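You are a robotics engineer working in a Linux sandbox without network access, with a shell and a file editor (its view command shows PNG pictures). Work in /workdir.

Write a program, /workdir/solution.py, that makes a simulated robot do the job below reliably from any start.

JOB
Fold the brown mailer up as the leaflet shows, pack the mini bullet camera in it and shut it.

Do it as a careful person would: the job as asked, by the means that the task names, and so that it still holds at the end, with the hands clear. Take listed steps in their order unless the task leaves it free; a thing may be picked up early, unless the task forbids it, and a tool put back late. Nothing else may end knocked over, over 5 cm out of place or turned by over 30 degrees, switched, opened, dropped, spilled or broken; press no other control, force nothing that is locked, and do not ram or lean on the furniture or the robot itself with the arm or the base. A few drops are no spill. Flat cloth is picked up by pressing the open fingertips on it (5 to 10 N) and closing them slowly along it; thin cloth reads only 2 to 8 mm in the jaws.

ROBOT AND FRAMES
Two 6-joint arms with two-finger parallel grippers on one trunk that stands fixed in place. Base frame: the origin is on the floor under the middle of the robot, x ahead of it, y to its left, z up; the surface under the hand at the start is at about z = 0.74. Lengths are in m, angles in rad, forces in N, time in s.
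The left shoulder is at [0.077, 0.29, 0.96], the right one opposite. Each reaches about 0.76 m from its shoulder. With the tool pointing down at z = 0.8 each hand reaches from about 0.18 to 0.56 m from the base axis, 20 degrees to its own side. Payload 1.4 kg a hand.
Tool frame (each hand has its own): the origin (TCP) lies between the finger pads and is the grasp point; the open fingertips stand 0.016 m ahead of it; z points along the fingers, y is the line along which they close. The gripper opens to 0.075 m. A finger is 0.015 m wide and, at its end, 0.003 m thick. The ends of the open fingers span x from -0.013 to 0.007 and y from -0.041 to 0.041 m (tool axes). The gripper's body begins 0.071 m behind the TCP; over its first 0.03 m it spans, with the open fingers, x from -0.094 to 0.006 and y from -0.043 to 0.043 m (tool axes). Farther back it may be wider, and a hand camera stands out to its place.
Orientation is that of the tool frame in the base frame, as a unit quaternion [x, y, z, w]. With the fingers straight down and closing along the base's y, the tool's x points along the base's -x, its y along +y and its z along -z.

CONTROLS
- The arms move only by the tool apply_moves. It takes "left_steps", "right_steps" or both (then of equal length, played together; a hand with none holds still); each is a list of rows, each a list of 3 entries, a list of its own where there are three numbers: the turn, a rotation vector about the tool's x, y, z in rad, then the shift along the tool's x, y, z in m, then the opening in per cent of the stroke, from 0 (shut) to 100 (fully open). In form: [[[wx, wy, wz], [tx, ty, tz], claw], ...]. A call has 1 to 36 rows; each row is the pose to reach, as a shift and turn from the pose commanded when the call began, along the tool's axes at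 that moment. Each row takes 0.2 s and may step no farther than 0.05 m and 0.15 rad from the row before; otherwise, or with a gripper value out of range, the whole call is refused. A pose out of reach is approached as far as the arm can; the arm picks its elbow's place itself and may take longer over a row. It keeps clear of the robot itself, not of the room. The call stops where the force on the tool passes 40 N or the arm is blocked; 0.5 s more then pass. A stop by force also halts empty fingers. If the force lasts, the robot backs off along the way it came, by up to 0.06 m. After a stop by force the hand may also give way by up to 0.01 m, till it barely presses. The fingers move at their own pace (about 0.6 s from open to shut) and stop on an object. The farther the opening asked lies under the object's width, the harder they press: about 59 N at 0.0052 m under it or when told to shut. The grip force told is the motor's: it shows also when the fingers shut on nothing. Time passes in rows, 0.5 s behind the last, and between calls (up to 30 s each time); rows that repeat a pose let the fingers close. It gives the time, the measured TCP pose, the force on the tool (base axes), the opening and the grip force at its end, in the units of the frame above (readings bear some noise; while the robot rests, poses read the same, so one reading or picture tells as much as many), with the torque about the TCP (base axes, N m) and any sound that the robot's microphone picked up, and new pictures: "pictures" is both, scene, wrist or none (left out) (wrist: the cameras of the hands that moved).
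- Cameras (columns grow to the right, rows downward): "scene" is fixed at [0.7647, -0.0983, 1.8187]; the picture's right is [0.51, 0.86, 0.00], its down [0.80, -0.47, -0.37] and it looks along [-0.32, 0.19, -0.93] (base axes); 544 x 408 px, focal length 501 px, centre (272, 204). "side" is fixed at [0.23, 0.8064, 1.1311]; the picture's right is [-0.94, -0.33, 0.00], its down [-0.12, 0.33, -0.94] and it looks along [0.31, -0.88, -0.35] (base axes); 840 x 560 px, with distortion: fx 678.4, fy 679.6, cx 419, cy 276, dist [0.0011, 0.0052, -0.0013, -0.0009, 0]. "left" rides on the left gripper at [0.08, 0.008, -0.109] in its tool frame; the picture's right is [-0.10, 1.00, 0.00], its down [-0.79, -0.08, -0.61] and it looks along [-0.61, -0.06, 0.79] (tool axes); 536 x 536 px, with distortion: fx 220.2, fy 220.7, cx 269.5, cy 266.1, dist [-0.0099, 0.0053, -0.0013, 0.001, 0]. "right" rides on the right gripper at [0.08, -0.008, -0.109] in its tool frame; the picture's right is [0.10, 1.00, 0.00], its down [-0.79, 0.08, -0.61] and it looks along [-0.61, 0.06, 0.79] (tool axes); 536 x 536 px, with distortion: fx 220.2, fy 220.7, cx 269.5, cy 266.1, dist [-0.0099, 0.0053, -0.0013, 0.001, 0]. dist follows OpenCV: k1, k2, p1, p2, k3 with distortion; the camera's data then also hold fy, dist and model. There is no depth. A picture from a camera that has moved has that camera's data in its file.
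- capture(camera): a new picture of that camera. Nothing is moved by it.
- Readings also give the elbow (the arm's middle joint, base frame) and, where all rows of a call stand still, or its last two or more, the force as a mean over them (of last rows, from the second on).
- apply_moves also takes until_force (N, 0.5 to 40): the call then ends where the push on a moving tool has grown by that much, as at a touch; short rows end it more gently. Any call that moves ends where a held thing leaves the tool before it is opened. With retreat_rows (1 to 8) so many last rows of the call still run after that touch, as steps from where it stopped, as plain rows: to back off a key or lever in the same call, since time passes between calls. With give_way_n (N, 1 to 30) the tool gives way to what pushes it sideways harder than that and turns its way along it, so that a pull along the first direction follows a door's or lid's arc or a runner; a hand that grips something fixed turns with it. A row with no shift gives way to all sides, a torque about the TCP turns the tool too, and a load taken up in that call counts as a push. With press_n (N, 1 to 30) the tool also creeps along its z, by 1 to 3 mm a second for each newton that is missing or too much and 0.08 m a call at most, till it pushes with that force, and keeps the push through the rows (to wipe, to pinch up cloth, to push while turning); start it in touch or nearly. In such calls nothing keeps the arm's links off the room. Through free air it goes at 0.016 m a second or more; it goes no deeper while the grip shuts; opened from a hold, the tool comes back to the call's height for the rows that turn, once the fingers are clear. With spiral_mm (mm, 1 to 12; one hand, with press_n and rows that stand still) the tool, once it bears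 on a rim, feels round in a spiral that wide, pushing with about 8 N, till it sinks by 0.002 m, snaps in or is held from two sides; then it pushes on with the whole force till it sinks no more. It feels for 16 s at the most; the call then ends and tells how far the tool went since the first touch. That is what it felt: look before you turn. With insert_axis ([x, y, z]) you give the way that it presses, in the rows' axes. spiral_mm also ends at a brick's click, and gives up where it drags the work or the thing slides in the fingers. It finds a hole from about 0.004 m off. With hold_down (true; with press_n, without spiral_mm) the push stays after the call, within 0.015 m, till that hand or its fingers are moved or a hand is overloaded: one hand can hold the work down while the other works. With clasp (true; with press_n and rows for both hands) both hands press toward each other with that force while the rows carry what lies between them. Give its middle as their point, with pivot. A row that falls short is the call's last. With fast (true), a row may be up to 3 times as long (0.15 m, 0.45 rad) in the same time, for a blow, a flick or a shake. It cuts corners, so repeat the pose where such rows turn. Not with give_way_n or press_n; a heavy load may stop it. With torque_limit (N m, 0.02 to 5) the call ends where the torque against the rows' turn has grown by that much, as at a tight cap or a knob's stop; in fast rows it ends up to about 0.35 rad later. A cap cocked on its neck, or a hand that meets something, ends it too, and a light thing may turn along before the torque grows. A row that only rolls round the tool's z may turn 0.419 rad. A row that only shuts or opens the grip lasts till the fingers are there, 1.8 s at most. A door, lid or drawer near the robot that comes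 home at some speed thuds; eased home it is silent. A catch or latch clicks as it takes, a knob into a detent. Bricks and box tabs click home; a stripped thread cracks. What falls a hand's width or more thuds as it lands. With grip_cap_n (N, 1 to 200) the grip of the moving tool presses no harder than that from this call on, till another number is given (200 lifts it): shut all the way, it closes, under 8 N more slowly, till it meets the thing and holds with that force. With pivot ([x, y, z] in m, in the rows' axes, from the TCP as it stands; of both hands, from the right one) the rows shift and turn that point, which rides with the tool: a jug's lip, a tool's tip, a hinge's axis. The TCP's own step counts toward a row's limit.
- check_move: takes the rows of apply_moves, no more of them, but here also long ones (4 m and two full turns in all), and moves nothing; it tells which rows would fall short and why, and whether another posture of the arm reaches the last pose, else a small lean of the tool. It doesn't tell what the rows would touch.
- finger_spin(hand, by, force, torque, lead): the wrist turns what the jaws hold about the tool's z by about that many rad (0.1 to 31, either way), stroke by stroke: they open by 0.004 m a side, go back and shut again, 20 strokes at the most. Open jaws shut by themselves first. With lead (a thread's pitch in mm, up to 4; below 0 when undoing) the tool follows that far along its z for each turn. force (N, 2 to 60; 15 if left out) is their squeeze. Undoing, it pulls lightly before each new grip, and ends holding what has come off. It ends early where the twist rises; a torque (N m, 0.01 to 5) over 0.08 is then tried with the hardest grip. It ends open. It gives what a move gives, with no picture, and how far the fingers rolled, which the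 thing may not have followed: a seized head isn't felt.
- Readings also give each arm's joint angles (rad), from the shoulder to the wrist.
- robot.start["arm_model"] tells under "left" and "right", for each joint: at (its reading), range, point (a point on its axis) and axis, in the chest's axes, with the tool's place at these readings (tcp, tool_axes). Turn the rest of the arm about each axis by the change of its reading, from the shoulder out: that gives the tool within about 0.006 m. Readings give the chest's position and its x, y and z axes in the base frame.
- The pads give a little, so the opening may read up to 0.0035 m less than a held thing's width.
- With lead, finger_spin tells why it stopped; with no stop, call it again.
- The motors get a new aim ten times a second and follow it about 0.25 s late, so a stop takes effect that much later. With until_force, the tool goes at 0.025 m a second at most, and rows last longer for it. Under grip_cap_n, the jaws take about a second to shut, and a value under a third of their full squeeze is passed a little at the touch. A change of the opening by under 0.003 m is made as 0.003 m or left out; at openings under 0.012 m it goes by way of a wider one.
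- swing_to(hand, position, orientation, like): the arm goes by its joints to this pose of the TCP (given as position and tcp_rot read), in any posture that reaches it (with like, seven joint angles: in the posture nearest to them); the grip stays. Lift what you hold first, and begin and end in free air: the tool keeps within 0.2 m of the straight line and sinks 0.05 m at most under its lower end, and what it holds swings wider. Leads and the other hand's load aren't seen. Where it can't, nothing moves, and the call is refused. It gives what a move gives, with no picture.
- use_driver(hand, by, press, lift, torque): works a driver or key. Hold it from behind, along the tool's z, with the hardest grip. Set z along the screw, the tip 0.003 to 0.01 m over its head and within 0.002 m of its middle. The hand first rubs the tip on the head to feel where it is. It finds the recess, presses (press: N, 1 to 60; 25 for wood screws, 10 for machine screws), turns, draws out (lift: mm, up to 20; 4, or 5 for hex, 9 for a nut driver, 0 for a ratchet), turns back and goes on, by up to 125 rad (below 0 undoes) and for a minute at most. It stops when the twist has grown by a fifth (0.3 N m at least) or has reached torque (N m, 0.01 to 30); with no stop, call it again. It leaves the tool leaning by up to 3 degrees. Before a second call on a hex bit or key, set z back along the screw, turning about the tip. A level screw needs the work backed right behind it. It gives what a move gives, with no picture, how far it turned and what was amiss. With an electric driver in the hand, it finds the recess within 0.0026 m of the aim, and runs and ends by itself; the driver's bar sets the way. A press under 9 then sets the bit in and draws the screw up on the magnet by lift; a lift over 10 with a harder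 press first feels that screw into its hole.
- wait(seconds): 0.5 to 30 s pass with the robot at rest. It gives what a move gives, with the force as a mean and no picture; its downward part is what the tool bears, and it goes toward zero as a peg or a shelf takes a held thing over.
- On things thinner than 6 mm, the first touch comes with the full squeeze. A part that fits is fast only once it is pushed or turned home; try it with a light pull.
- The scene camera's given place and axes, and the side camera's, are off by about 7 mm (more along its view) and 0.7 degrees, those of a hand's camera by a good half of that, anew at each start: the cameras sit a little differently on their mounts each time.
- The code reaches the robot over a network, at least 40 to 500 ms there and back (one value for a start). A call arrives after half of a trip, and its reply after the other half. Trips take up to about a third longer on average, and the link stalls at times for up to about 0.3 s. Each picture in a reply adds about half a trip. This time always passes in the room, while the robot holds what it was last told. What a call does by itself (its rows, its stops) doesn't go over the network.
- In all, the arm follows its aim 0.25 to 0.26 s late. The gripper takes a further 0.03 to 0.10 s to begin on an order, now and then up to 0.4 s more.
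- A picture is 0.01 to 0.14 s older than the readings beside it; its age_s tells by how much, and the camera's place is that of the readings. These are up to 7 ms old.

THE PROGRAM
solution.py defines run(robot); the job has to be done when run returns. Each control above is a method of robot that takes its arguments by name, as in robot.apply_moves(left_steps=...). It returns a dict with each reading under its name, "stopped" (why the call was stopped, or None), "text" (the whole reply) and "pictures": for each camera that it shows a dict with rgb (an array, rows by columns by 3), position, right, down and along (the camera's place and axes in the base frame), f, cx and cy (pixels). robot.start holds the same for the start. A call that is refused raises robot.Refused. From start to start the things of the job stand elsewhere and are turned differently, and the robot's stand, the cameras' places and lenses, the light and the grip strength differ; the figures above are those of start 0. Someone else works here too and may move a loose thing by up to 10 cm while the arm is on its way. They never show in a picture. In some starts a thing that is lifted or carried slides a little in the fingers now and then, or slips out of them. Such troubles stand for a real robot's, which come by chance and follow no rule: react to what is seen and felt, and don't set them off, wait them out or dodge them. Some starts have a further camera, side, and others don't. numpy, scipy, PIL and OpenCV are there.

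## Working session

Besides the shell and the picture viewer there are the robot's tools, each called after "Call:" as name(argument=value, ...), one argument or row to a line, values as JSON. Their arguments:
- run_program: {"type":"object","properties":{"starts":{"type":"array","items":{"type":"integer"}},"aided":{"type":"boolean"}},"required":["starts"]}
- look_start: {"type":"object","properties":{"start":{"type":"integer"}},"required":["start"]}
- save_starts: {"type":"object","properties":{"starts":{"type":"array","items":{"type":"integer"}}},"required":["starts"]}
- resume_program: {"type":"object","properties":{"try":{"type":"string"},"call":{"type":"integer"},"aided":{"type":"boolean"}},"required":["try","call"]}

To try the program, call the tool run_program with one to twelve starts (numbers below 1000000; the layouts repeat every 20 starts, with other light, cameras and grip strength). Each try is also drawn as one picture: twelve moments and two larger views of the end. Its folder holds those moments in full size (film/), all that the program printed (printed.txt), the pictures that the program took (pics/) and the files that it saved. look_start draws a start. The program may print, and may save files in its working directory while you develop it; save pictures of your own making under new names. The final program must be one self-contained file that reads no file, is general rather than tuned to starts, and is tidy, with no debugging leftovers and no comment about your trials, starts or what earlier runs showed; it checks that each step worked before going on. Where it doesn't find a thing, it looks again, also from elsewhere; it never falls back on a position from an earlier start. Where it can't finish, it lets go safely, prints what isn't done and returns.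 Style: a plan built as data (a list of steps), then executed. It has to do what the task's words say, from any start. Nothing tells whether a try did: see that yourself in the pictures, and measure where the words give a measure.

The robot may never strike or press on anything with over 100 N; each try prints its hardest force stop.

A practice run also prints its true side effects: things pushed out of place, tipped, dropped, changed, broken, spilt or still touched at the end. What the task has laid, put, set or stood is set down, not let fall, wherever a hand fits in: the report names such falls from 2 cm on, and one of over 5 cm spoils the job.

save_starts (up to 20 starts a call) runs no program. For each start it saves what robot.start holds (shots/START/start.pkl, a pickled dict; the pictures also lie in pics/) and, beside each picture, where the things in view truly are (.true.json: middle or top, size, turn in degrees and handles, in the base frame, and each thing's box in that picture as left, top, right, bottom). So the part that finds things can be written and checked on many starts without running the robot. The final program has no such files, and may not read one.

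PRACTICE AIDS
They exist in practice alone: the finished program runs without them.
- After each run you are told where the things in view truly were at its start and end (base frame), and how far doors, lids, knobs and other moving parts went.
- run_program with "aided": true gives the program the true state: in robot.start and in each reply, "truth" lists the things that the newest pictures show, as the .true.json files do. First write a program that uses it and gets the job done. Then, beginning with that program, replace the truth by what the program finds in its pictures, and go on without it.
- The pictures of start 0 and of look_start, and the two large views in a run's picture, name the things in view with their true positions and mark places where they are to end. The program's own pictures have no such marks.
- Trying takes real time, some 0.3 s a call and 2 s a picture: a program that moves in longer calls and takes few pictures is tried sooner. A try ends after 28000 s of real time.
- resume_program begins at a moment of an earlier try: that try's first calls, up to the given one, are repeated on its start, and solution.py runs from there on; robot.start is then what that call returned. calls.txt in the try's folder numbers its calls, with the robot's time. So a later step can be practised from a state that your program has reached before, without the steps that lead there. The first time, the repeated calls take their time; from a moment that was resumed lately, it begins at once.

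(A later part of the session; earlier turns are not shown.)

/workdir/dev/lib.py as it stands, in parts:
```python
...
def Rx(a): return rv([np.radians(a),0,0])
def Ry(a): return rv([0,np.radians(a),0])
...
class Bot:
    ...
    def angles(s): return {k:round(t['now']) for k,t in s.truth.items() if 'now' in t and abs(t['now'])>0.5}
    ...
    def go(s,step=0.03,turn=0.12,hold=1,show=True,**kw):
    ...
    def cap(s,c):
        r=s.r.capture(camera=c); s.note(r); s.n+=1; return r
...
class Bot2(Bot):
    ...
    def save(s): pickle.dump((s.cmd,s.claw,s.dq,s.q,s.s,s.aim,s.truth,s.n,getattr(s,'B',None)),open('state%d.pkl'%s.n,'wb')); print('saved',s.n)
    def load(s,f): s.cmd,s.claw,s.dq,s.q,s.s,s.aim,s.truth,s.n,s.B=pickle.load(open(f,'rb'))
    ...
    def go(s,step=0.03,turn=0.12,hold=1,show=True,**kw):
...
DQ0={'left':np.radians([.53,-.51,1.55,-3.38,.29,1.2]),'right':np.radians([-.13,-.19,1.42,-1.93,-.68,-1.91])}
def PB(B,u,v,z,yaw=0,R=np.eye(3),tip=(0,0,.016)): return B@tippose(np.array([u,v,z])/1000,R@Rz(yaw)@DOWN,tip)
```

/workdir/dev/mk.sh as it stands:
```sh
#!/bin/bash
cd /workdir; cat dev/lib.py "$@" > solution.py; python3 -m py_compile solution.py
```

```bash
cd /workdir; head -32 runs/005_start0/printed.txt | cut -c1-200
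```

```text
1 l tip [-1.7  1.2 41.1] err [-1.7  1.2  1.1] F [-3.5  1.4  1.5] w 0.0751 {}
2 l tip [-0.8  0.2 -1.2] err [-0.8  0.2 13.8] F [-3.6  1.5  8.4] w 0.0751 {}
3 l tip [-23.7 -92.5  -0.2] err [ 9.4  3.2 14.8] F [-0.9  4.8  5.9] w 0.0749 {}
4 l tip [-32.2 -93.7  34.9] err [ 1.   2.  -5.1] F [ 1.7 -2.5 -1.5] w 0.0751 {}
{'name': 'brown mailer', 'centre': [0.388, 0.034, 0.742], 'size': [0.186, 0.108, 0.003], 'yaw': -79.0, 'tilt': 0, 'foot_top_z': [0.74, 0.743]}
5 l tip [-0.1 62.6 27.3] err [-0.1  2.6 -2.7] F [ 2.4 -2.4 -0.5] w 0.0 {}
5 r tip [  -4.6 -233.6   58.6] err [-4.6  1.4 -1.4] F [-2.5 -0.3  1.3] w 0.0 {}
6 l tip [ 1.  62.8 -1.1] err [ 1.   2.8 13.9] F [-0.8  0.4  9.1] w 0.0 {}
saved 6
side0
7 r tip [  -2.8 -234.    29. ] err [-2.8  1.  -1. ] F [0.4 0.2 0.9] w 0.0 {}
8 r tip [  -2.5 -231.4   -1.6] err [-2.5  0.6  1.4] F [-0.6 -0.5  0.5] w 0.0 {}
9 r tip [   1.6 -214.8   -1.2] err [1.6 0.2 0.8] F [ 0.3 -1.1  0.4] w 0.0 {}
10 r tip [  -0.8 -213.7   -1.6] err [ -0.8 -13.7   0.4] F [-1.9 -4.   1.1] w 0.0 {}
11 r tip [   0.6 -202.9    2.9] err [ 0.6 -2.9 -0.1] F [-0.8 -0.6 -2.1] w 0.0 {}
12 r tip [   0.8 -201.4    3.9] err [ 0.8 -1.4 -2.1] F [-0.7 -0.9 -1. ] w 0.0 {}
13 r tip [  -0.6 -201.1    6.4] err [-0.6 -1.1 -3.6] F [-0.5 -0.1 -1.2] w 0.0 {}
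14 r tip [  -0.7 -199.4   13.3] err [-0.7 -1.4 -2.7] F [ 1.4 -0.8 -0.2] w 0.0 {}
15 r tip [  -3.8 -236.3   26.3] err [-3.8 -1.3 -3.7] F [ 3.3  0.6 -1.5] w 0.0 {}
side12
16 r tip [  -2.4 -235.8   28.4] err [-2.4 -0.8 -1.6] F [-3.1  0.6  0.9] w 0.0 {}
17 r tip [  -2.2 -232.1   -3.5] err [-2.2 -0.1 -0.5] F [ 0.9 -0.2  1. ] w 0.0 {}
18 r tip [  -2.9 -214.3   -3.5] err [-2.9  0.7 -1.5] F [ 2.5 -1.8 -0.2] w 0.0 {}
19 r tip [  -3.  -213.4   -4. ] err [ -3.  -13.4  -2. ] F [-0.7 -3.4  1.1] w 0.0 {}
20 r tip [  -3.4 -213.4   -1.5] err [ -3.4 -13.4  -4.5] F [-1.3 -2.9 -1.7] w 0.0 {'right outer wall': 1}
21 r tip [  -3.2 -213.5    1.8] err [ -3.2 -13.5  -4.2] F [-1.3 -2.6 -1.1] w 0.0 {'right outer wall': 2, 'right wall top': 1}
22 r tip [  -3.  -213.2    5.8] err [ -3.  -13.2  -4.2] F [-0.4 -3.2 -2.2] w 0.0 {'right outer wall': 3, 'right wall top': 2, 'right inner wall': 1}
23 r tip [  -2.5 -212.    12.1] err [ -2.5 -14.   -3.9] F [ 0.  -4.1 -0.9] w 0.0 {'right outer wall': 4, 'right wall top': 3, 'right inner wall': 3}
24 r tip [   0.6 -234.8   26.9] err [ 0.6  0.2 -3.1] F [ 0.3  0.6 -1.9] w 0.0 {'right wall top': 1, 'right inner wall': 1}
x0
25 r tip [  -0.4 -235.3   27.2] err [-0.4 -0.3 -2.8] F [ 2.3  0.1 -1.1] w 0.0 {'right wall top': 1, 'right inner wall': 1}
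26 r tip [  -2.8 -232.7   -2.8] err [-2.8 -0.7  0.2] F [-0.4 -0.5  1.3] w 0.0 {'right wall top': 1, 'right inner wall': 1}
```

```bash
cd /workdir
cat > dev/e5.py <<'E'
def run(robot):
    b=Bot2(robot,DQ0); b.load('/workdir/runs/005_start0/state6.pkl')
    P=lambda *a,**k:PB(b.B,*a,**k)
    b.go(left=[P(0,60,30,-30),P(10,78,30,0),P(10,78,-15,0)],step=.01)
    lean=lambda a:Ry(-a)
    b.go(right=[P(-100,-150,60,45),P(-130,-50,30,90,lean(12))],pictures='both')
    b.go(right=P(-128,-50,-3,90,lean(12)),step=.008)
    b.go(right=P(-100,-50,-2,90,lean(12)),step=.004,pictures='wrist')
    for u,z,l in [(-100,10,12),(-97,22,14),(-88,30,20),(-75,34,25),(-62,34,25),(-55,36,25)]:
        b.go(right=P(u,-50,z,90,lean(l)),step=.004,pictures='wrist')
    b.cap('side')
    for u in (-55,-45,-35,-25,-15):
        b.go(right=P(u,-50,36,90,lean(10)),step=.006,pictures='wrist')
        b.go(right=P(-110,-50,36,90,lean(10)),step=.01,pictures='wrist')
    robot.wait(seconds=20)
    b.cap('side'); print(b.angles())
E
dev/mk.sh dev/e5.py
```

```text
(no output)
```

Call:
resume_program(
  try="005_start0",
  call=6,
  aided=true,
)

```text
start 0: the program crashed; ended at 54 s after 18 calls; force stops 0; side effects: mailer is still touched; picture: runs/006_start0/film.png
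truly, at the start (base frame, m): brown mailer middle [0.401, 0.1, 0.741], turned -80.0 degrees; mini bullet camera middle [0.537, -0.235, 0.761], turned 145.0 degrees; brown mailer inside top [0.405, 0.101, 0.743], turned -80.0 degrees; brown mailer front wall middle [0.319, 0.086, 0.741], turned to 0.0 degrees (shut 90.0, open 0.0); brown mailer left front ear middle [0.301, 0.199, 0.741], turned to -0.0 degrees (shut 90.0, open 0.0); brown mailer left outer wall middle [0.38, 0.221, 0.741], turned to -0.0 degrees (shut 90.0, open 0.0); brown mailer right front ear middle [0.339, -0.025, 0.741], turned to -0.0 degrees (shut 90.0, open 0.0); brown mailer left wall top middle [0.375, 0.253, 0.741], turned to 0.0 degrees (shut 90.0, open 0.0); brown mailer back wall middle [0.483, 0.114, 0.741], turned to -0.0 degrees (shut 90.0, open 0.0); brown mailer left inner wall middle [0.369, 0.284, 0.741], turned to 0.0 degrees (shut 90.0, open 0.0); brown mailer right outer wall middle [0.421, -0.02, 0.741], turned to -0.0 degrees (shut 90.0, open 0.0); brown mailer left back ear middle [0.462, 0.226, 0.741], turned to 0.0 degrees (shut 90.0, open 0.0); brown mailer right wall top middle [0.427, -0.052, 0.741], turned to 0.0 degrees (shut 90.0, open 0.0); brown mailer right back ear middle [0.5, 0.002, 0.741], turned to 0.0 degrees (shut 90.0, open 0.0); brown mailer right inner wall middle [0.432, -0.084, 0.741], turned to 0.0 degrees (shut 90.0, open 0.0); brown mailer lid middle [0.563, 0.128, 0.741], turned to -0.0 degrees (shut 90.0, open 0.0)
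truly, at the end (base frame, m): brown mailer middle [0.388, 0.034, 0.741], turned -79.0 degrees; mini bullet camera middle [0.537, -0.235, 0.761], turned 145.0 degrees; brown mailer inside top [0.392, 0.035, 0.743], turned -79.0 degrees; brown mailer left outer wall middle [0.364, 0.154, 0.742], turned to 0.0 degrees (shut 90.0, open 0.0); brown mailer left wall top middle [0.357, 0.185, 0.742], turned to -0.0 degrees (shut 90.0, open 0.0); brown mailer left back ear middle [0.446, 0.161, 0.742], turned to 0.1 degrees (shut 90.0, open 0.0); brown mailer front wall middle [0.307, 0.017, 0.742], turned to 0.0 degrees (shut 90.0, open 0.0); brown mailer left front ear middle [0.286, 0.129, 0.742], turned to 0.0 degrees (shut 90.0, open 0.0); brown mailer right front ear middle [0.331, -0.094, 0.742], turned to 0.0 degrees (shut 90.0, open 0.0); brown mailer right outer wall middle [0.413, -0.086, 0.742], turned to 0.0 degrees (shut 90.0, open 0.0); brown mailer left inner wall middle [0.351, 0.217, 0.742], turned to -0.0 degrees (shut 90.0, open 0.0); brown mailer back wall middle [0.47, 0.05, 0.742], turned to 0.0 degrees (shut 90.0, open 0.0); brown mailer right wall top middle [0.419, -0.118, 0.742], turned to -0.0 degrees (shut 90.0, open 0.0); brown mailer right back ear middle [0.491, -0.061, 0.742], turned to 0.0 degrees (shut 90.0, open 0.0); brown mailer right inner wall middle [0.425, -0.149, 0.742], turned to -0.0 degrees (shut 90.0, open 0.0); brown mailer left lid wing middle [0.529, 0.168, 0.742], turned to 0.0 degrees (shut 90.0, open 0.0)
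truly, parts that move: brown mailer front wall turns from 90 (shut) to 0 (open) degrees: 0 at the start, 0 to 0 on the way, 0 at the end; brown mailer left front ear turns from 90 (shut) to 0 (open) degrees: -0 at the start, -0 to -0 on the way, 0 at the end; brown mailer left outer wall turns from 90 (shut) to 0 (open) degrees: -0 at the start, -0 to -0 on the way, 0 at the end; brown mailer right front ear turns from 90 (shut) to 0 (open) degrees: -0 at the start, -0 to -0 on the way, 0 at the end; brown mailer left wall top turns from 90 (shut) to 0 (open) degrees: 0 at the start, 0 to 0 on the way, -0 at the end; brown mailer back wall turns from 90 (shut) to 0 (open) degrees: -0 at the start, -0 to -0 on the way, 0 at the end; brown mailer left inner wall turns from 90 (shut) to 0 (open) degrees: 0 at the start, 0 to 0 on the way, -0 at the end; brown mailer right outer wall turns from 90 (shut) to 0 (open) degrees: -0 at the start, -0 to -0 on the way, 0 at the end
7 l tip [10.4 80.7 -1.3] err [ 0.4  2.7 13.7] F [-1.2  1.2 10.4] w 0.0 {}
8 r tip [-131.   -52.7   29.6] err [-1.  -2.7 -0.4] F [0.3 0.  1.3] w 0.0 {}
9 r tip [-129.1  -51.6   -3.4] err [-1.1 -1.6 -0.4] F [0.1 0.9 1.8] w 0.0 {}
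10 r tip [-125.4  -52.7   -4.8] err [-25.4  -2.7  -2.8] F [-6.5 -0.8  3.1] w 0.0 {}
11 r tip [-125.   -52.8   -3.1] err [-25.   -2.8 -13.1] F [-3.8  1.6 -4.8] w 0.0 {}
12 r tip [-105.1  -55.7   19.4] err [-8.1 -5.7 -2.6] F [ 0.2  0.3 -1.2] w 0.0 {}
13 r tip [-89.5 -52.4  28.6] err [-1.5 -2.4 -1.4] F [ 1.4  1.5 -1.1] w 0.0 {}
14 r tip [-76.8 -51.3  32.6] err [-1.8 -1.3 -1.4] F [0.3 0.7 0.4] w 0.0 {}
15 r tip [-63.3 -50.2  33.7] err [-1.3 -0.2 -0.3] F [-1.3 -1.5 -0.1] w 0.0 {}
16 r tip [-55.1 -50.2  36. ] err [-0.1 -0.2 -0. ] F [-1.8 -1.6  0.9] w 0.0 {}
18 r tip [-56.  -50.2  35.7] err [-1.  -0.2 -0.3] F [-3.6 -2.4  0.4] w 0.0 {}
19 r tip [-110.7  -51.1   33.5] err [-0.7 -1.1 -2.5] F [ 2.   0.4 -0.7] w 0.0 {}
20 r tip [-44.6 -50.4  36.1] err [ 0.4 -0.4  0.1] F [1.3 2.2 0. ] w 0.0 {}
21 r tip [-110.2  -51.    35.5] err [-0.2 -1.  -0.5] F [ 0.8  2.5 -0.5] w 0.0 {}
22 r tip [-33.4 -49.9  36.8] err [1.6 0.1 0.8] F [-0.6  0.7  0.7] w 0.0 {}
23 r tip [-111.5  -52.3   35.6] err [-1.5 -2.3 -0.4] F [ 1.6  1.6 -1.3] w 0.0 {}
NOTE ['right hand out of reach, approached as far as the arm can: row 15 (row 15: the arm would meet the other arm; short by 0.005 m and 0.0 rad)']
Traceback (most recent call last):
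  File "solution.py", line 150, in run
    b.go(right=P(u,-50,36,90,lean(10)),step=.006,pictures='wrist')
    ~~~~^^^^^^^^^^^^^^^^^^^^^^^^^^^^^^^^^^^^^^^^^^^^^^^^^^^^^^^^^^
  File "solution.py", line 129, in go
    if r['stopped'] or 'out of reach' in r['text']: raise Exception('lost command')
                                                    ^^^^^^^^^^^^^^^^^^^^^^^^^^^^^^^
Exception: lost command
```

```bash
cd /workdir; sed -i 's/b.go(right=P(-128,-50,-3,90,lean(12)),step=.008)/b.go(right=[P(-117,-60,8,90,lean(12)),P(-117,-60,-3,90,lean(12))],step=.006,pictures="wrist")/; s/-50,/-60,/g; s/P(10,78/P(10,85/g; s/for u in (-55,-45,-35,-25,-15)/for u in (-55,-45,-35,-25)/' dev/e5.py; dev/mk.sh dev/e5.py
```

```text
(no output)
```

Call:
resume_program(
  try="005_start0",
  call=6,
  aided=true,
)

```text
start 0: the program ran to its end; ended at 78 s after 21 calls; force stops 0; side effects: mailer is still touched; picture: runs/007_start0/film.png
truly, at the start (base frame, m): brown mailer middle [0.401, 0.1, 0.741], turned -80.0 degrees; mini bullet camera middle [0.537, -0.235, 0.761], turned 145.0 degrees; brown mailer inside top [0.405, 0.101, 0.743], turned -80.0 degrees; brown mailer front wall middle [0.319, 0.086, 0.741], turned to 0.0 degrees (shut 90.0, open 0.0); brown mailer left front ear middle [0.301, 0.199, 0.741], turned to -0.0 degrees (shut 90.0, open 0.0); brown mailer left outer wall middle [0.38, 0.221, 0.741], turned to -0.0 degrees (shut 90.0, open 0.0); brown mailer right front ear middle [0.339, -0.025, 0.741], turned to -0.0 degrees (shut 90.0, open 0.0); brown mailer left wall top middle [0.375, 0.253, 0.741], turned to 0.0 degrees (shut 90.0, open 0.0); brown mailer back wall middle [0.483, 0.114, 0.741], turned to -0.0 degrees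 (shut 90.0, open 0.0); brown mailer left inner wall middle [0.369, 0.284, 0.741], turned to 0.0 degrees (shut 90.0, open 0.0); brown mailer right outer wall middle [0.421, -0.02, 0.741], turned to -0.0 degrees (shut 90.0, open 0.0); brown mailer left back ear middle [0.462, 0.226, 0.741], turned to 0.0 degrees (shut 90.0, open 0.0); brown mailer right wall top middle [0.427, -0.052, 0.741], turned to 0.0 degrees (shut 90.0, open 0.0); brown mailer right back ear middle [0.5, 0.002, 0.741], turned to 0.0 degrees (shut 90.0, open 0.0); brown mailer right inner wall middle [0.432, -0.084, 0.741], turned to 0.0 degrees (shut 90.0, open 0.0); brown mailer lid middle [0.563, 0.128, 0.741], turned to -0.0 degrees (shut 90.0, open 0.0)
truly, at the end (base frame, m): brown mailer middle [0.389, 0.034, 0.741], turned -78.0 degrees; mini bullet camera middle [0.537, -0.235, 0.761], turned 145.0 degrees; brown mailer inside top [0.392, 0.034, 0.743], turned -78.0 degrees; brown mailer left outer wall middle [0.364, 0.154, 0.742], turned to 0.1 degrees (shut 90.0, open 0.0); brown mailer left wall top middle [0.357, 0.185, 0.742], turned to -0.0 degrees (shut 90.0, open 0.0); brown mailer left back ear middle [0.445, 0.161, 0.742], turned to 0.1 degrees (shut 90.0, open 0.0); brown mailer right front ear middle [0.332, -0.094, 0.742], turned to 0.0 degrees (shut 90.0, open 0.0); brown mailer front wall middle [0.307, 0.017, 0.742], turned to 0.1 degrees (shut 90.0, open 0.0); brown mailer left front ear middle [0.286, 0.128, 0.742], turned to 0.0 degrees (shut 90.0, open 0.0); brown mailer left inner wall middle [0.351, 0.216, 0.742], turned to -0.0 degrees (shut 90.0, open 0.0); brown mailer back wall middle [0.47, 0.05, 0.742], turned to 0.0 degrees (shut 90.0, open 0.0); brown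 mailer right outer wall middle [0.413, -0.086, 0.741], turned to -0.0 degrees (shut 90.0, open 0.0); brown mailer left lid wing middle [0.529, 0.168, 0.742], turned to 0.0 degrees (shut 90.0, open 0.0); brown mailer right wall top middle [0.42, -0.118, 0.741], turned to -0.0 degrees (shut 90.0, open 0.0); brown mailer right inner wall middle [0.426, -0.149, 0.741], turned to 0.0 degrees (shut 90.0, open 0.0); brown mailer lid middle [0.55, 0.067, 0.742], turned to -0.0 degrees (shut 90.0, open 0.0)
truly, parts that move: brown mailer front wall turns from 90 (shut) to 0 (open) degrees: 0 at the start, 0 to 0.1 on the way, 0.1 at the end; brown mailer left front ear turns from 90 (shut) to 0 (open) degrees: -0 at the start, -0 to -0 on the way, 0 at the end; brown mailer left outer wall turns from 90 (shut) to 0 (open) degrees: -0 at the start, -0 to 0.1 on the way, 0.1 at the end; brown mailer right front ear turns from 90 (shut) to 0 (open) degrees: -0 at the start, -0 to -0 on the way, 0 at the end; brown mailer left wall top turns from 90 (shut) to 0 (open) degrees: 0 at the start, 0 to 0 on the way, -0 at the end; brown mailer back wall turns from 90 (shut) to 0 (open) degrees: -0 at the start, -0 to -0 on the way, 0 at the end; brown mailer left inner wall turns from 90 (shut) to 0 (open) degrees: 0 at the start, 0 to 0 on the way, -0 at the end; brown mailer right outer wall turns from 90 (shut) to 0 (open) degrees: -0 at the start, -0 to -0 on the way, -0 at the end
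7 l tip [10.5 87.8 -1.3] err [ 0.5  2.8 13.7] F [-1.1  1.4 10.8] w 0.0 {}
8 r tip [-131.5  -62.3   30.1] err [-1.5 -2.3  0.1] F [0.6 0.4 1.4] w 0.0 {}
9 r tip [-117.4  -60.7   -0.6] err [-0.4 -0.7  2.4] F [-1.1 -0.3  4.9] w 0.0 {}
10 r tip [-111.4  -62.7   -0.7] err [-11.4  -2.7   1.3] F [-3.4 -0.6  3.4] w 0.0 {}
11 r tip [-105.4  -59.7    7.2] err [-5.4  0.3 -2.8] F [-0.3 -0.  -1.9] w 0.0 {}
12 r tip [-97.4 -61.7  21.1] err [-0.4 -1.7 -0.9] F [ 0.9  1.8 -1.5] w 0.0 {}
13 r tip [-89.6 -61.5  28.6] err [-1.6 -1.5 -1.4] F [ 2.7  2.7 -2.1] w 0.0 {}
14 r tip [-76.  -61.4  33.2] err [-1.  -1.4 -0.8] F [ 1.1  2.5 -1.1] w 0.0 {}
15 r tip [-63.3 -61.   33.3] err [-1.3 -1.  -0.7] F [-1.  -1.5 -0.4] w 0.0 {}
16 r tip [-54.9 -60.1  35.3] err [ 0.1 -0.1 -0.7] F [-1.4 -1.   1.1] w 0.0 {}
18 r tip [-54.7 -60.9  36.8] err [ 0.3 -0.9  0.8] F [-2.1 -1.6  0.1] w 0.0 {}
19 r tip [-111.2  -61.    34.6] err [-1.2 -1.  -1.4] F [ 1.3  0.8 -1. ] w 0.0 {}
20 r tip [-44.6 -60.4  35.5] err [ 0.4 -0.4 -0.5] F [-1.8 -0.9  0.3] w 0.0 {}
21 r tip [-110.8  -61.2   35.6] err [-0.8 -1.2 -0.4] F [1.6 1.  0. ] w 0.0 {}
22 r tip [-33.8 -60.5  37.2] err [ 1.2 -0.5  1.2] F [-2.7 -2.1  0.1] w 0.0 {}
23 r tip [-111.8  -62.2   35.9] err [-1.8 -2.2 -0.1] F [ 1.6  1.2 -1.1] w 0.0 {}
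24 r tip [-24.6 -61.4  37.2] err [ 0.4 -1.4  1.2] F [-2.3 -1.7  0.7] w 0.0 {}
25 r tip [-111.1  -61.8   36.1] err [-1.1 -1.8  0.1] F [ 2.   2.1 -1.8] w 0.0 {}
{}
```

```bash
cd /workdir; ls runs/007_start0/pics runs/005_start0/pics | grep png | tr '\n' ' '; python3 - <<'E'
from PIL import Image
import glob
fs=sorted(glob.glob('runs/007_start0/pics/*right.png'))[-14:-11]+[f'runs/005_start0/pics/{n}' for n in sorted(x.split('/')[-1] for x in glob.glob('runs/005_start0/pics/*right.png'))[8:11]]
print(fs)
W=Image.new('RGB',(1800,1200))
for i,f in enumerate(fs):
    W.paste(Image.open(f).crop((210,190,330,310)).resize((600,600),Image.LANCZOS),((i%3)*600,(i//3)*600))
W.save('dev/m.png')
E
```

```text
000_left.png 000_right.png 000_scene.png 000_side.png 005_scene.png 007_scene.png 010_right.png 011_right.png 013_right.png 014_right.png 015_right.png 016_right.png 021_right.png 023_right.png 024_right.png 025_right.png 026_right.png 028_right.png 033_right.png 034_right.png 036_right.png 037_right.png 038_right.png 039_right.png 045_right.png 046_right.png 048_right.png 049_right.png 050_right.png 051_right.png 009_scene.png 011_right.png 011_scene.png 012_right.png 013_right.png 014_right.png 016_right.png 017_right.png 018_right.png 019_right.png 021_right.png 022_side.png 023_right.png 024_right.png 026_right.png 027_right.png 029_right.png 030_right.png 032_right.png 033_right.png 037_side.png ['runs/007_start0/pics/014_right.png', 'runs/007_start0/pics/016_right.png', 'runs/007_start0/pics/017_right.png', 'runs/005_start0/pics/023_right.png', 'runs/005_start0/pics/024_right.png', 'runs/005_start0/pics/025_right.png']
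```

View /workdir/dev/m.png

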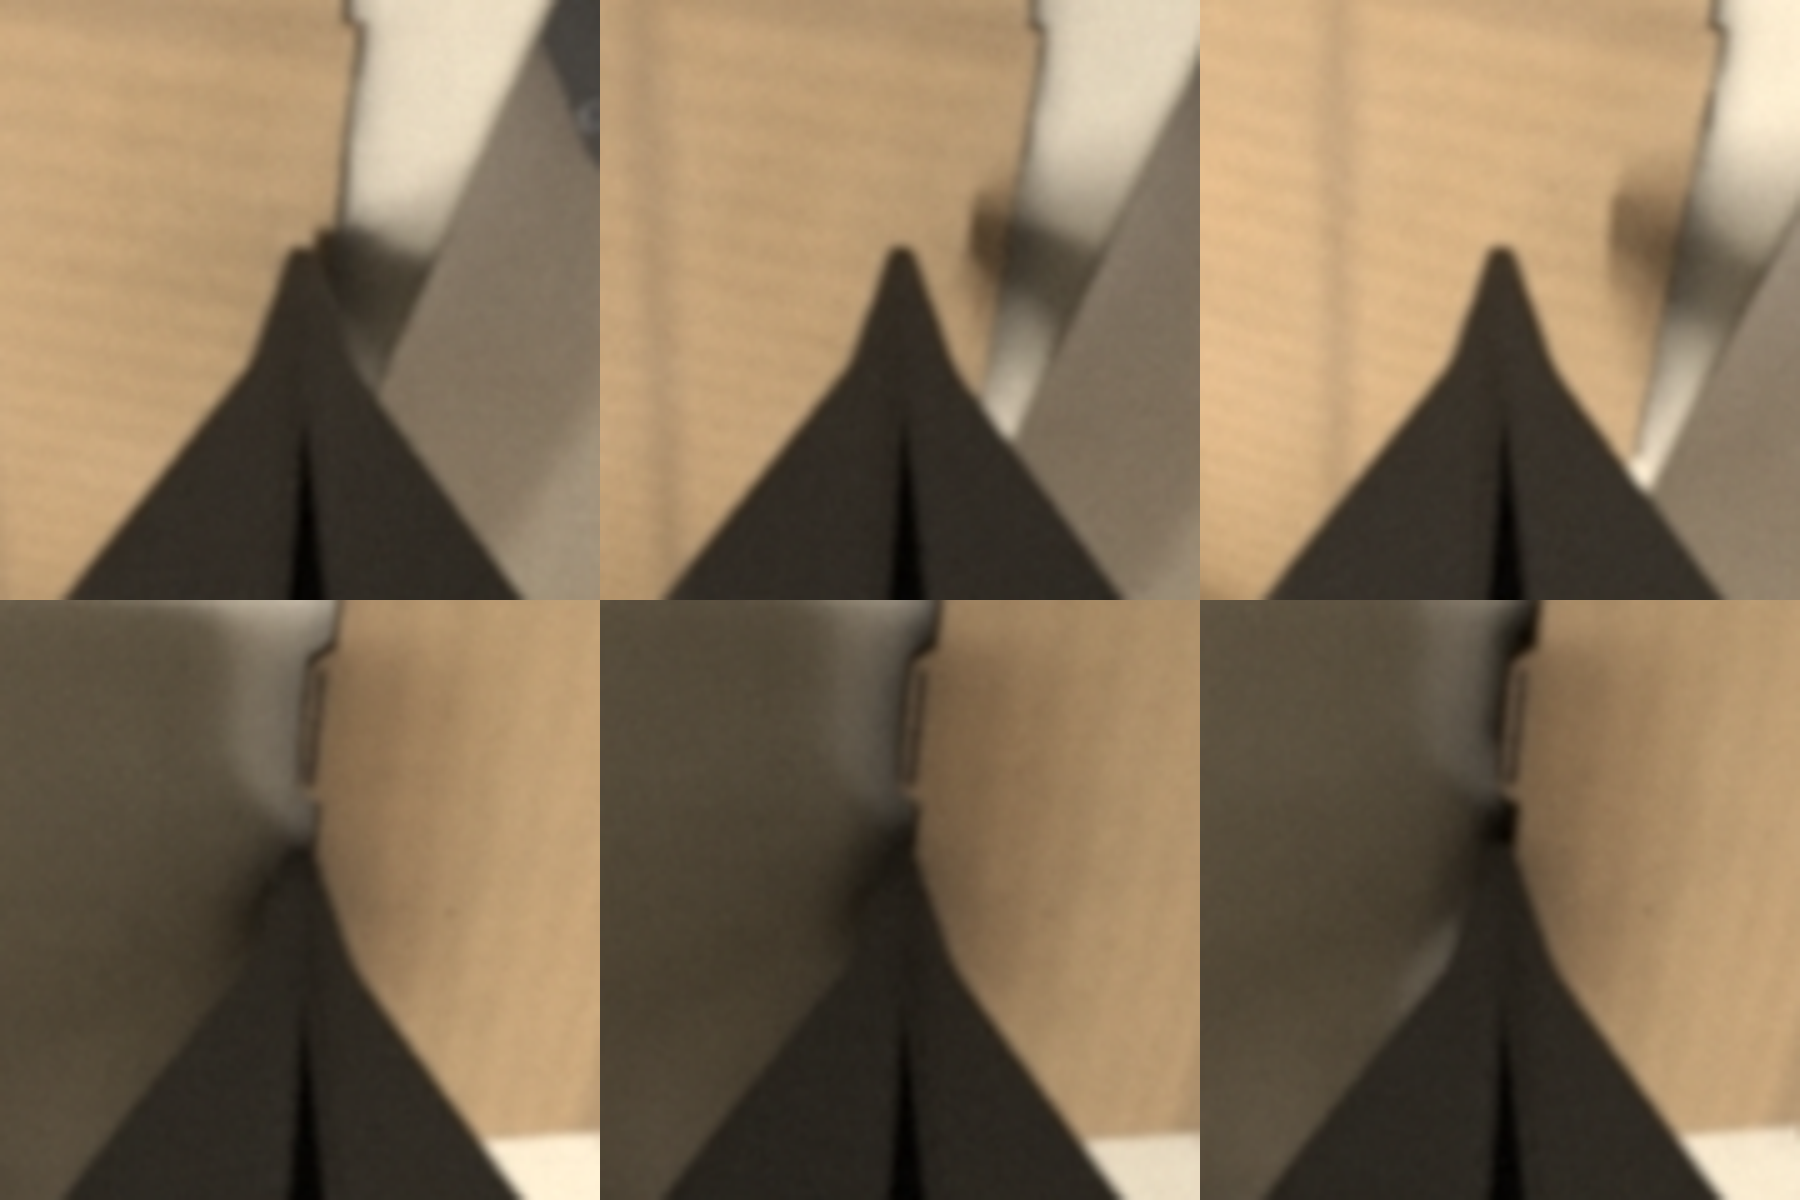

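```bash
cd /workdir; sed -i 's/P(-117,-60/P(-123,-70/g; s/-60,/-70,/g; s/P(-100,-70,-2/P(-104,-70,-2/' dev/e5.py; dev/mk.sh dev/e5.py
```

```text
(no output)
```

Call:
resume_program(
  try="005_start0",
  call=6,
  aided=true,
)

```text
start 0: the program ran to its end; ended at 78 s after 21 calls; force stops 0; side effects: mailer is still touched; picture: runs/008_start0/film.png
truly, at the start (base frame, m): brown mailer middle [0.401, 0.1, 0.741], turned -80.0 degrees; mini bullet camera middle [0.537, -0.235, 0.761], turned 145.0 degrees; brown mailer inside top [0.405, 0.101, 0.743], turned -80.0 degrees; brown mailer front wall middle [0.319, 0.086, 0.741], turned to 0.0 degrees (shut 90.0, open 0.0); brown mailer left front ear middle [0.301, 0.199, 0.741], turned to -0.0 degrees (shut 90.0, open 0.0); brown mailer left outer wall middle [0.38, 0.221, 0.741], turned to -0.0 degrees (shut 90.0, open 0.0); brown mailer right front ear middle [0.339, -0.025, 0.741], turned to -0.0 degrees (shut 90.0, open 0.0); brown mailer left wall top middle [0.375, 0.253, 0.741], turned to 0.0 degrees (shut 90.0, open 0.0); brown mailer back wall middle [0.483, 0.114, 0.741], turned to -0.0 degrees (shut 90.0, open 0.0); brown mailer left inner wall middle [0.369, 0.284, 0.741], turned to 0.0 degrees (shut 90.0, open 0.0); brown mailer right outer wall middle [0.421, -0.02, 0.741], turned to -0.0 degrees (shut 90.0, open 0.0); brown mailer left back ear middle [0.462, 0.226, 0.741], turned to 0.0 degrees (shut 90.0, open 0.0); brown mailer right wall top middle [0.427, -0.052, 0.741], turned to 0.0 degrees (shut 90.0, open 0.0); brown mailer right back ear middle [0.5, 0.002, 0.741], turned to 0.0 degrees (shut 90.0, open 0.0); brown mailer right inner wall middle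 [0.432, -0.084, 0.741], turned to 0.0 degrees (shut 90.0, open 0.0); brown mailer lid middle [0.563, 0.128, 0.741], turned to -0.0 degrees (shut 90.0, open 0.0)
truly, at the end (base frame, m): brown mailer middle [0.388, 0.034, 0.741], turned -79.0 degrees; mini bullet camera middle [0.537, -0.235, 0.761], turned 145.0 degrees; brown mailer inside top [0.392, 0.035, 0.743], turned -79.0 degrees; brown mailer left outer wall middle [0.364, 0.154, 0.742], turned to 0.0 degrees (shut 90.0, open 0.0); brown mailer left wall top middle [0.358, 0.185, 0.742], turned to -0.0 degrees (shut 90.0, open 0.0); brown mailer right front ear middle [0.331, -0.094, 0.742], turned to 0.0 degrees (shut 90.0, open 0.0); brown mailer left back ear middle [0.446, 0.161, 0.742], turned to 0.1 degrees (shut 90.0, open 0.0); brown mailer front wall middle [0.307, 0.017, 0.742], turned to 0.0 degrees (shut 90.0, open 0.0); brown mailer left front ear middle [0.286, 0.129, 0.742], turned to 0.0 degrees (shut 90.0, open 0.0); brown mailer left inner wall middle [0.351, 0.217, 0.742], turned to -0.0 degrees (shut 90.0, open 0.0); brown mailer back wall middle [0.47, 0.05, 0.741], turned to 0.0 degrees (shut 90.0, open 0.0); brown mailer right outer wall middle [0.413, -0.086, 0.742], turned to -0.0 degrees (shut 90.0, open 0.0); brown mailer right wall top middle [0.419, -0.118, 0.741], turned to -0.0 degrees (shut 90.0, open 0.0); brown mailer left lid wing middle [0.53, 0.168, 0.742], turned to 0.0 degrees (shut 90.0, open 0.0); brown mailer right inner wall middle [0.425, -0.149, 0.741], turned to 0.0 degrees (shut 90.0, open 0.0); brown mailer lid middle [0.55, 0.066, 0.741], turned to -0.0 degrees (shut 90.0, open 0.0)
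truly, parts that move: brown mailer front wall turns from 90 (shut) to 0 (open) degrees: 0 at the start, 0 to 0 on the way, 0 at the end; brown mailer left front ear turns from 90 (shut) to 0 (open) degrees: -0 at the start, -0 to -0 on the way, 0 at the end; brown mailer left outer wall turns from 90 (shut) to 0 (open) degrees: -0 at the start, -0 to -0 on the way, 0 at the end; brown mailer right front ear turns from 90 (shut) to 0 (open) degrees: -0 at the start, -0 to -0 on the way, 0 at the end; brown mailer left wall top turns from 90 (shut) to 0 (open) degrees: 0 at the start, 0 to 0 on the way, -0 at the end; brown mailer back wall turns from 90 (shut) to 0 (open) degrees: -0 at the start, -0 to -0 on the way, 0 at the end; brown mailer left inner wall turns from 90 (shut) to 0 (open) degrees: 0 at the start, 0 to 0 on the way, -0 at the end; brown mailer right outer wall turns from 90 (shut) to 0 (open) degrees: -0 at the start, -0 to -0 on the way, -0 at the end
7 l tip [ 9.7 87.5 -1.4] err [-0.3  2.5 13.6] F [-2.4  2.1 10.4] w 0.0 {}
8 r tip [-131.1  -72.2   29.5] err [-1.1 -2.2 -0.5] F [1.  0.4 2.1] w 0.0 {}
9 r tip [-123.8  -71.5   -0.5] err [-0.8 -1.5  2.5] F [-2.2  1.4  7. ] w 0.0 {}
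10 r tip [-120.7  -72.    -0.8] err [-16.7  -2.    1.2] F [-4.9 -0.6  4.7] w 0.0 {}
11 r tip [-104.   -68.7    7.1] err [-4.   1.3 -2.9] F [ 0.3  1.  -1.6] w 0.0 {}
12 r tip [-98.5 -71.7  21.1] err [-1.5 -1.7 -0.9] F [ 1.5  0.4 -1.1] w 0.0 {}
13 r tip [-89.1 -71.8  28.2] err [-1.1 -1.8 -1.8] F [ 1.8  1.7 -1.4] w 0.0 {}
14 r tip [-76.7 -71.7  33.1] err [-1.7 -1.7 -0.9] F [ 1.6  1.8 -1. ] w 0.0 {}
15 r tip [-63.4 -71.3  32.6] err [-1.4 -1.3 -1.4] F [-1.1 -1.5 -0.4] w 0.0 {}
16 r tip [-55.  -70.3  34.9] err [-0.  -0.3 -1.1] F [-2.1 -1.6  1.2] w 0.0 {}
18 r tip [-55.  -70.   35.6] err [-0.  -0.  -0.4] F [ 0.   0.6 -0.3] w 0.0 {}
19 r tip [-110.5  -70.9   34. ] err [-0.5 -0.9 -2. ] F [ 0.9  0.8 -0.4] w 0.0 {}
20 r tip [-44.9 -69.8  35.4] err [ 0.1  0.2 -0.6] F [-0.2 -0.1 -0.2] w 0.0 {}
21 r tip [-109.9  -71.3   36. ] err [ 0.1 -1.3 -0. ] F [ 2.   1.9 -0.3] w 0.0 {}
22 r tip [-33.7 -70.2  36.6] err [ 1.3 -0.2  0.6] F [-1.6 -0.3  0.2] w 0.0 {}
23 r tip [-111.4  -72.    36. ] err [-1.4 -2.  -0. ] F [ 3.3  2.6 -1.9] w 0.0 {}
24 r tip [-25.1 -71.2  36.4] err [-0.1 -1.2  0.4] F [-2.8 -1.9 -0.5] w 0.0 {}
25 r tip [-110.7  -71.3   37. ] err [-0.7 -1.3  1. ] F [ 1.2  1.4 -1.4] w 0.0 {}
{}
```

```bash
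cd /workdir; cat > dev/e6.py <<'E'
def run(robot):
    b=Bot2(robot,DQ0); b.load('/workdir/runs/005_start0/state6.pkl')
    P=lambda *a,**k:PB(b.B,*a,**k)
    b.go(left=[P(0,60,30,-30),P(0,85,30,0),P(0,85,-15,0)],step=.01,show=False)
    b.go(right=P(0,-235,30,0,Rx(12)),show=False)
    b.go(right=P(0,-232,-3,0,Rx(12)),step=.008,show=False)
    b.go(right=P(0,-200,-2,0,Rx(12)),step=.004)
    for v,z,l in [(-198,16,12),(-185,40,20),(-165,52,30),(-140,50,30),(-115,42,25),(-96,36,12)]:
        b.go(right=P(0,v,z,0,Rx(l)),step=.005,pictures='wrist')
    b.cap('side')
    for v in (-96,-84,-72,-60,-48):
        b.go(right=P(0,v,36,0,Rx(12)),step=.006,pictures='wrist')
        b.go(right=P(0,-160,30,0,Rx(12)),step=.01,pictures='wrist')
    robot.wait(seconds=20)
    b.cap('right'); print(b.angles())
E
dev/mk.sh dev/e6.py
```

```text
(no output)
```

Call:
resume_program(
  try="005_start0",
  call=6,
  aided=true,
)

```text
start 0: the program ran to its end; ended at 88 s after 23 calls; force stops 0; side effects: mailer is still touched; picture: runs/009_start0/film.png
truly, at the start (base frame, m): brown mailer middle [0.401, 0.1, 0.741], turned -80.0 degrees; mini bullet camera middle [0.537, -0.235, 0.761], turned 145.0 degrees; brown mailer inside top [0.405, 0.101, 0.743], turned -80.0 degrees; brown mailer front wall middle [0.319, 0.086, 0.741], turned to 0.0 degrees (shut 90.0, open 0.0); brown mailer left front ear middle [0.301, 0.199, 0.741], turned to -0.0 degrees (shut 90.0, open 0.0); brown mailer left outer wall middle [0.38, 0.221, 0.741], turned to -0.0 degrees (shut 90.0, open 0.0); brown mailer right front ear middle [0.339, -0.025, 0.741], turned to -0.0 degrees (shut 90.0, open 0.0); brown mailer left wall top middle [0.375, 0.253, 0.741], turned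 to 0.0 degrees (shut 90.0, open 0.0); brown mailer back wall middle [0.483, 0.114, 0.741], turned to -0.0 degrees (shut 90.0, open 0.0); brown mailer left inner wall middle [0.369, 0.284, 0.741], turned to 0.0 degrees (shut 90.0, open 0.0); brown mailer right outer wall middle [0.421, -0.02, 0.741], turned to -0.0 degrees (shut 90.0, open 0.0); brown mailer left back ear middle [0.462, 0.226, 0.741], turned to 0.0 degrees (shut 90.0, open 0.0); brown mailer right wall top middle [0.427, -0.052, 0.741], turned to 0.0 degrees (shut 90.0, open 0.0); brown mailer right back ear middle [0.5, 0.002, 0.741], turned to 0.0 degrees (shut 90.0, open 0.0); brown mailer right inner wall middle [0.432, -0.084, 0.741], turned to 0.0 degrees (shut 90.0, open 0.0); brown mailer lid middle [0.563, 0.128, 0.741], turned to -0.0 degrees (shut 90.0, open 0.0)
truly, at the end (base frame, m): brown mailer middle [0.388, 0.034, 0.741], turned -78.0 degrees; mini bullet camera middle [0.537, -0.235, 0.761], turned 145.0 degrees; brown mailer inside top [0.392, 0.034, 0.743], turned -78.0 degrees; brown mailer left outer wall middle [0.364, 0.154, 0.742], turned to 0.0 degrees (shut 90.0, open 0.0); brown mailer right wall top middle [0.419, -0.118, 0.742], turned to -0.1 degrees (shut 90.0, open 0.0); brown mailer right inner wall middle [0.426, -0.149, 0.742], turned to 0.1 degrees (shut 90.0, open 0.0); brown mailer right outer wall middle [0.413, -0.086, 0.742], turned to 0.0 degrees (shut 90.0, open 0.0); brown mailer left wall top middle [0.357, 0.185, 0.742], turned to -0.0 degrees (shut 90.0, open 0.0); brown mailer left front ear middle [0.286, 0.129, 0.742], turned to 0.0 degrees (shut 90.0, open 0.0); brown mailer left back ear middle [0.445, 0.161, 0.742], turned to 0.1 degrees (shut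 90.0, open 0.0); brown mailer left inner wall middle [0.351, 0.217, 0.742], turned to -0.0 degrees (shut 90.0, open 0.0); brown mailer right front ear middle [0.331, -0.094, 0.742], turned to 0.0 degrees (shut 90.0, open 0.0); brown mailer right back ear middle [0.491, -0.061, 0.742], turned to 0.0 degrees (shut 90.0, open 0.0); brown mailer front wall middle [0.307, 0.017, 0.742], turned to 0.1 degrees (shut 90.0, open 0.0); brown mailer back wall middle [0.47, 0.05, 0.742], turned to 0.0 degrees (shut 90.0, open 0.0); brown mailer left lid wing middle [0.529, 0.168, 0.742], turned to 0.0 degrees (shut 90.0, open 0.0)
truly, parts that move: brown mailer front wall turns from 90 (shut) to 0 (open) degrees: 0 at the start, 0 to 0.1 on the way, 0.1 at the end; brown mailer left front ear turns from 90 (shut) to 0 (open) degrees: -0 at the start, -0 to -0 on the way, 0 at the end; brown mailer left outer wall turns from 90 (shut) to 0 (open) degrees: -0 at the start, -0 to -0 on the way, 0 at the end; brown mailer right front ear turns from 90 (shut) to 0 (open) degrees: -0 at the start, -0 to -0 on the way, 0 at the end; brown mailer left wall top turns from 90 (shut) to 0 (open) degrees: 0 at the start, 0 to 0 on the way, -0 at the end; brown mailer back wall turns from 90 (shut) to 0 (open) degrees: -0 at the start, -0 to -0 on the way, 0 at the end; brown mailer left inner wall turns from 90 (shut) to 0 (open) degrees: 0 at the start, 0 to 0 on the way, -0 at the end; brown mailer right outer wall turns from 90 (shut) to 0 (open) degrees: -0 at the start, -0 to 4 on the way, 0 at the end
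10 r tip [  -2.5 -213.5   -3.9] err [ -2.5 -13.5  -1.9] F [-1.3 -4.3  0.5] w 0.0 {}
11 r tip [  -2.3 -212.6   10.6] err [ -2.3 -14.6  -5.4] F [-0.8 -4.  -1.3] w 0.0 {'right outer wall': 4, 'right wall top': 3, 'right inner wall': 3}
12 r tip [  -0.2 -188.5   38.4] err [-0.2 -3.5 -1.6] F [-1.1  0.2 -1.5] w 0.0 {}
13 r tip [  -0.4 -165.7   51.8] err [-0.4 -0.7 -0.2] F [2.1 0.9 1.2] w 0.0 {}
14 r tip [  -2.2 -139.7   48.9] err [-2.2  0.3 -1.1] F [ 0.4 -0.3  1.6] w 0.0 {}
15 r tip [  -0.7 -114.1   41.4] err [-0.7  0.9 -0.6] F [-1.1 -0.6  0.9] w 0.0 {}
16 r tip [ -0.1 -95.2  35.1] err [-0.1  0.8 -0.9] F [-2.8 -1.  -0.3] w 0.0 {}
18 r tip [ -0.1 -95.2  35.1] err [-0.1  0.8 -0.9] F [-2.  -1.1  0.5] w 0.0 {}
19 r tip [  -3.4 -160.7   26.1] err [-3.4 -0.7 -3.9] F [ 1.5  0.5 -1. ] w 0.0 {}
20 r tip [  0.7 -83.7  35.9] err [ 0.7  0.3 -0.1] F [-2.9 -1.6 -0.4] w 0.0 {}
21 r tip [  -0.1 -161.3   27.1] err [-0.1 -1.3 -2.9] F [ 2.9  0.7 -0.4] w 0.0 {}
22 r tip [  1.9 -72.6  36.8] err [ 1.9 -0.6  0.8] F [-0.5 -1.5  0.4] w 0.0 {}
23 r tip [  -0.5 -161.6   27.7] err [-0.5 -1.6 -2.3] F [ 2.8  0.6 -0.2] w 0.0 {}
24 r tip [  1.2 -59.4  37.6] err [1.2 0.6 1.6] F [-3.7 -1.5  0.4] w 0.0 {}
25 r tip [  -1.5 -161.2   28.7] err [-1.5 -1.2 -1.3] F [ 3.3  0.8 -1. ] w 0.0 {}
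26 r tip [  0.8 -48.3  35.9] err [ 0.8 -0.3 -0.1] F [-2.  -1.5  0.2] w 0.0 {}
27 r tip [  -1.8 -160.8   29.1] err [-1.8 -0.8 -0.9] F [ 3.5  0.6 -0.8] w 0.0 {}
{}
```

```bash
cd /workdir; cat > dev/e7.py <<'E'
def run(robot):
    b=Bot2(robot,DQ0); b.load('/workdir/runs/005_start0/state6.pkl')
    P=lambda *a,**k:PB(b.B,*a,**k)
    Q=lambda v,z,l:P(0,v,z,0,Rx(l),tip=(0,-.0375,.016))
    b.go(left=[P(0,60,30,-30),P(0,85,30,0),P(0,85,-15,0)],step=.01,show=False)
    b.go(right=(Q(-235,30,15),100),show=False)
    b.go(right=Q(-230,-5,15),step=.008)
    b.go(right=Q(-200,-4,15),step=.004,pictures='wrist')
    for v,z,l in [(-198,16,20),(-194,26,30),(-190,36,40),(-180,42,50),(-165,45,55)]:
        b.go(right=Q(v,z,l),step=.005,pictures='wrist')
    b.cap('side')
    if b.angles().get('right outer wall',0)<5: return
    for v,z,l in [(-140,42,45),(-115,38,30),(-96,36,12)]:
        b.go(right=Q(v,z,l),step=.005,pictures='wrist')
    for v in (-96,-80,-65,-50):
        b.go(right=Q(v,36,20),step=.006,pictures='wrist')
        b.go(right=Q(-160,30,20),step=.01,pictures='wrist')
    robot.wait(seconds=20)
    b.cap('right'); print(b.angles())
E
dev/mk.sh dev/e7.py
```

```text
(no output)
```

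Call:
resume_program(
  try="005_start0",
  call=6,
  aided=true,
)

```text
start 0: the program ran to its end; ended at 31 s after 10 calls; force stops 0; side effects: mailer is still touched; picture: runs/010_start0/film.png
truly, at the start (base frame, m): brown mailer middle [0.401, 0.1, 0.741], turned -80.0 degrees; mini bullet camera middle [0.537, -0.235, 0.761], turned 145.0 degrees; brown mailer inside top [0.405, 0.101, 0.743], turned -80.0 degrees; brown mailer front wall middle [0.319, 0.086, 0.741], turned to 0.0 degrees (shut 90.0, open 0.0); brown mailer left front ear middle [0.301, 0.199, 0.741], turned to -0.0 degrees (shut 90.0, open 0.0); brown mailer left outer wall middle [0.38, 0.221, 0.741], turned to -0.0 degrees (shut 90.0, open 0.0); brown mailer right front ear middle [0.339, -0.025, 0.741], turned to -0.0 degrees (shut 90.0, open 0.0); brown mailer left wall top middle [0.375, 0.253, 0.741], turned to 0.0 degrees (shut 90.0, open 0.0); brown mailer back wall middle [0.483, 0.114, 0.741], turned to -0.0 degrees (shut 90.0, open 0.0); brown mailer left inner wall middle [0.369, 0.284, 0.741], turned to 0.0 degrees (shut 90.0, open 0.0); brown mailer right outer wall middle [0.421, -0.02, 0.741], turned to -0.0 degrees (shut 90.0, open 0.0); brown mailer left back ear middle [0.462, 0.226, 0.741], turned to 0.0 degrees (shut 90.0, open 0.0); brown mailer right wall top middle [0.427, -0.052, 0.741], turned to 0.0 degrees (shut 90.0, open 0.0); brown mailer right back ear middle [0.5, 0.002, 0.741], turned to 0.0 degrees (shut 90.0, open 0.0); brown mailer right inner wall middle [0.432, -0.084, 0.741], turned to 0.0 degrees (shut 90.0, open 0.0); brown mailer lid middle [0.563, 0.128, 0.741], turned to -0.0 degrees (shut 90.0, open 0.0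)
truly, at the end (base frame, m): brown mailer middle [0.389, 0.034, 0.742], turned -78.0 degrees; mini bullet camera middle [0.537, -0.235, 0.761], turned 145.0 degrees; brown mailer inside top [0.393, 0.035, 0.743], turned -78.0 degrees; brown mailer left outer wall middle [0.363, 0.154, 0.742], turned to 0.0 degrees (shut 90.0, open 0.0); brown mailer left wall top middle [0.357, 0.186, 0.742], turned to -0.0 degrees (shut 90.0, open 0.0); brown mailer left front ear middle [0.285, 0.128, 0.742], turned to 0.0 degrees (shut 90.0, open 0.0); brown mailer right wall top middle [0.421, -0.117, 0.741], turned to 0.0 degrees (shut 90.0, open 0.0); brown mailer left back ear middle [0.445, 0.162, 0.742], turned to 0.1 degrees (shut 90.0, open 0.0); brown mailer right inner wall middle [0.427, -0.148, 0.742], turned to 0.2 degrees (shut 90.0, open 0.0); brown mailer right outer wall middle [0.414, -0.086, 0.742], turned to -0.0 degrees (shut 90.0, open 0.0); brown mailer left inner wall middle [0.35, 0.217, 0.742], turned to -0.0 degrees (shut 90.0, open 0.0); brown mailer front wall middle [0.308, 0.017, 0.742], turned to 0.1 degrees (shut 90.0, open 0.0); brown mailer back wall middle [0.47, 0.051, 0.742], turned to 0.0 degrees (shut 90.0, open 0.0); brown mailer right front ear middle [0.332, -0.094, 0.742], turned to 0.0 degrees (shut 90.0, open 0.0); brown mailer right back ear middle [0.492, -0.06, 0.742], turned to 0.0 degrees (shut 90.0, open 0.0); brown mailer left lid wing middle [0.529, 0.169, 0.742], turned to 0.0 degrees (shut 90.0, open 0.0)
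truly, parts that move: brown mailer front wall turns from 90 (shut) to 0 (open) degrees: 0 at the start, 0 to 0.1 on the way, 0.1 at the end; brown mailer left front ear turns from 90 (shut) to 0 (open) degrees: -0 at the start, -0 to -0 on the way, 0 at the end; brown mailer left outer wall turns from 90 (shut) to 0 (open) degrees: -0 at the start, -0 to -0 on the way, 0 at the end; brown mailer right front ear turns from 90 (shut) to 0 (open) degrees: -0 at the start, -0 to -0 on the way, 0 at the end; brown mailer left wall top turns from 90 (shut) to 0 (open) degrees: 0 at the start, 0 to 0 on the way, -0 at the end; brown mailer back wall turns from 90 (shut) to 0 (open) degrees: -0 at the start, -0 to -0 on the way, 0 at the end; brown mailer left inner wall turns from 90 (shut) to 0 (open) degrees: 0 at the start, 0 to 0 on the way, -0 at the end; brown mailer right outer wall turns from 90 (shut) to 0 (open) degrees: -0 at the start, -0 to 7.1 on the way, -0 at the end
9 r tip [  -1.  -193.6    6. ] err [-1.   0.2  1.3] F [-1.6 -0.1  3.2] w 0.0747 {}
10 r tip [  -1.6 -175.2    5.2] err [ -1.6 -11.4  -0.5] F [-5.1 -3.7  1.5] w 0.0749 {}
11 r tip [   0.2 -175.2   24.4] err [  0.2 -12.4  -4.4] F [-0.  -2.6 -1.8] w 0.0749 {'right outer wall': 5, 'right wall top': 3, 'right inner wall': 3}
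12 r tip [   0.3 -175.6   39.1] err [  0.3 -14.1  -5.6] F [ 2.8 -3.  -2.3] w 0.0749 {'right outer wall': 7, 'right wall top': 5, 'right inner wall': 5}
13 r tip [   1.1 -161.5   60.3] err [ 1.1 -0.2  0.2] F [-1.7  1.1  0.7] w 0.0747 {}
14 r tip [   0.3 -157.1   70.5] err [ 0.3 -1.2 -0.2] F [-2.9  0.8  0. ] w 0.0747 {}
15 r tip [   0.5 -144.3   75.5] err [ 0.5 -0.8 -0.2] F [-1.2 -0.1  1.8] w 0.0747 {}
```

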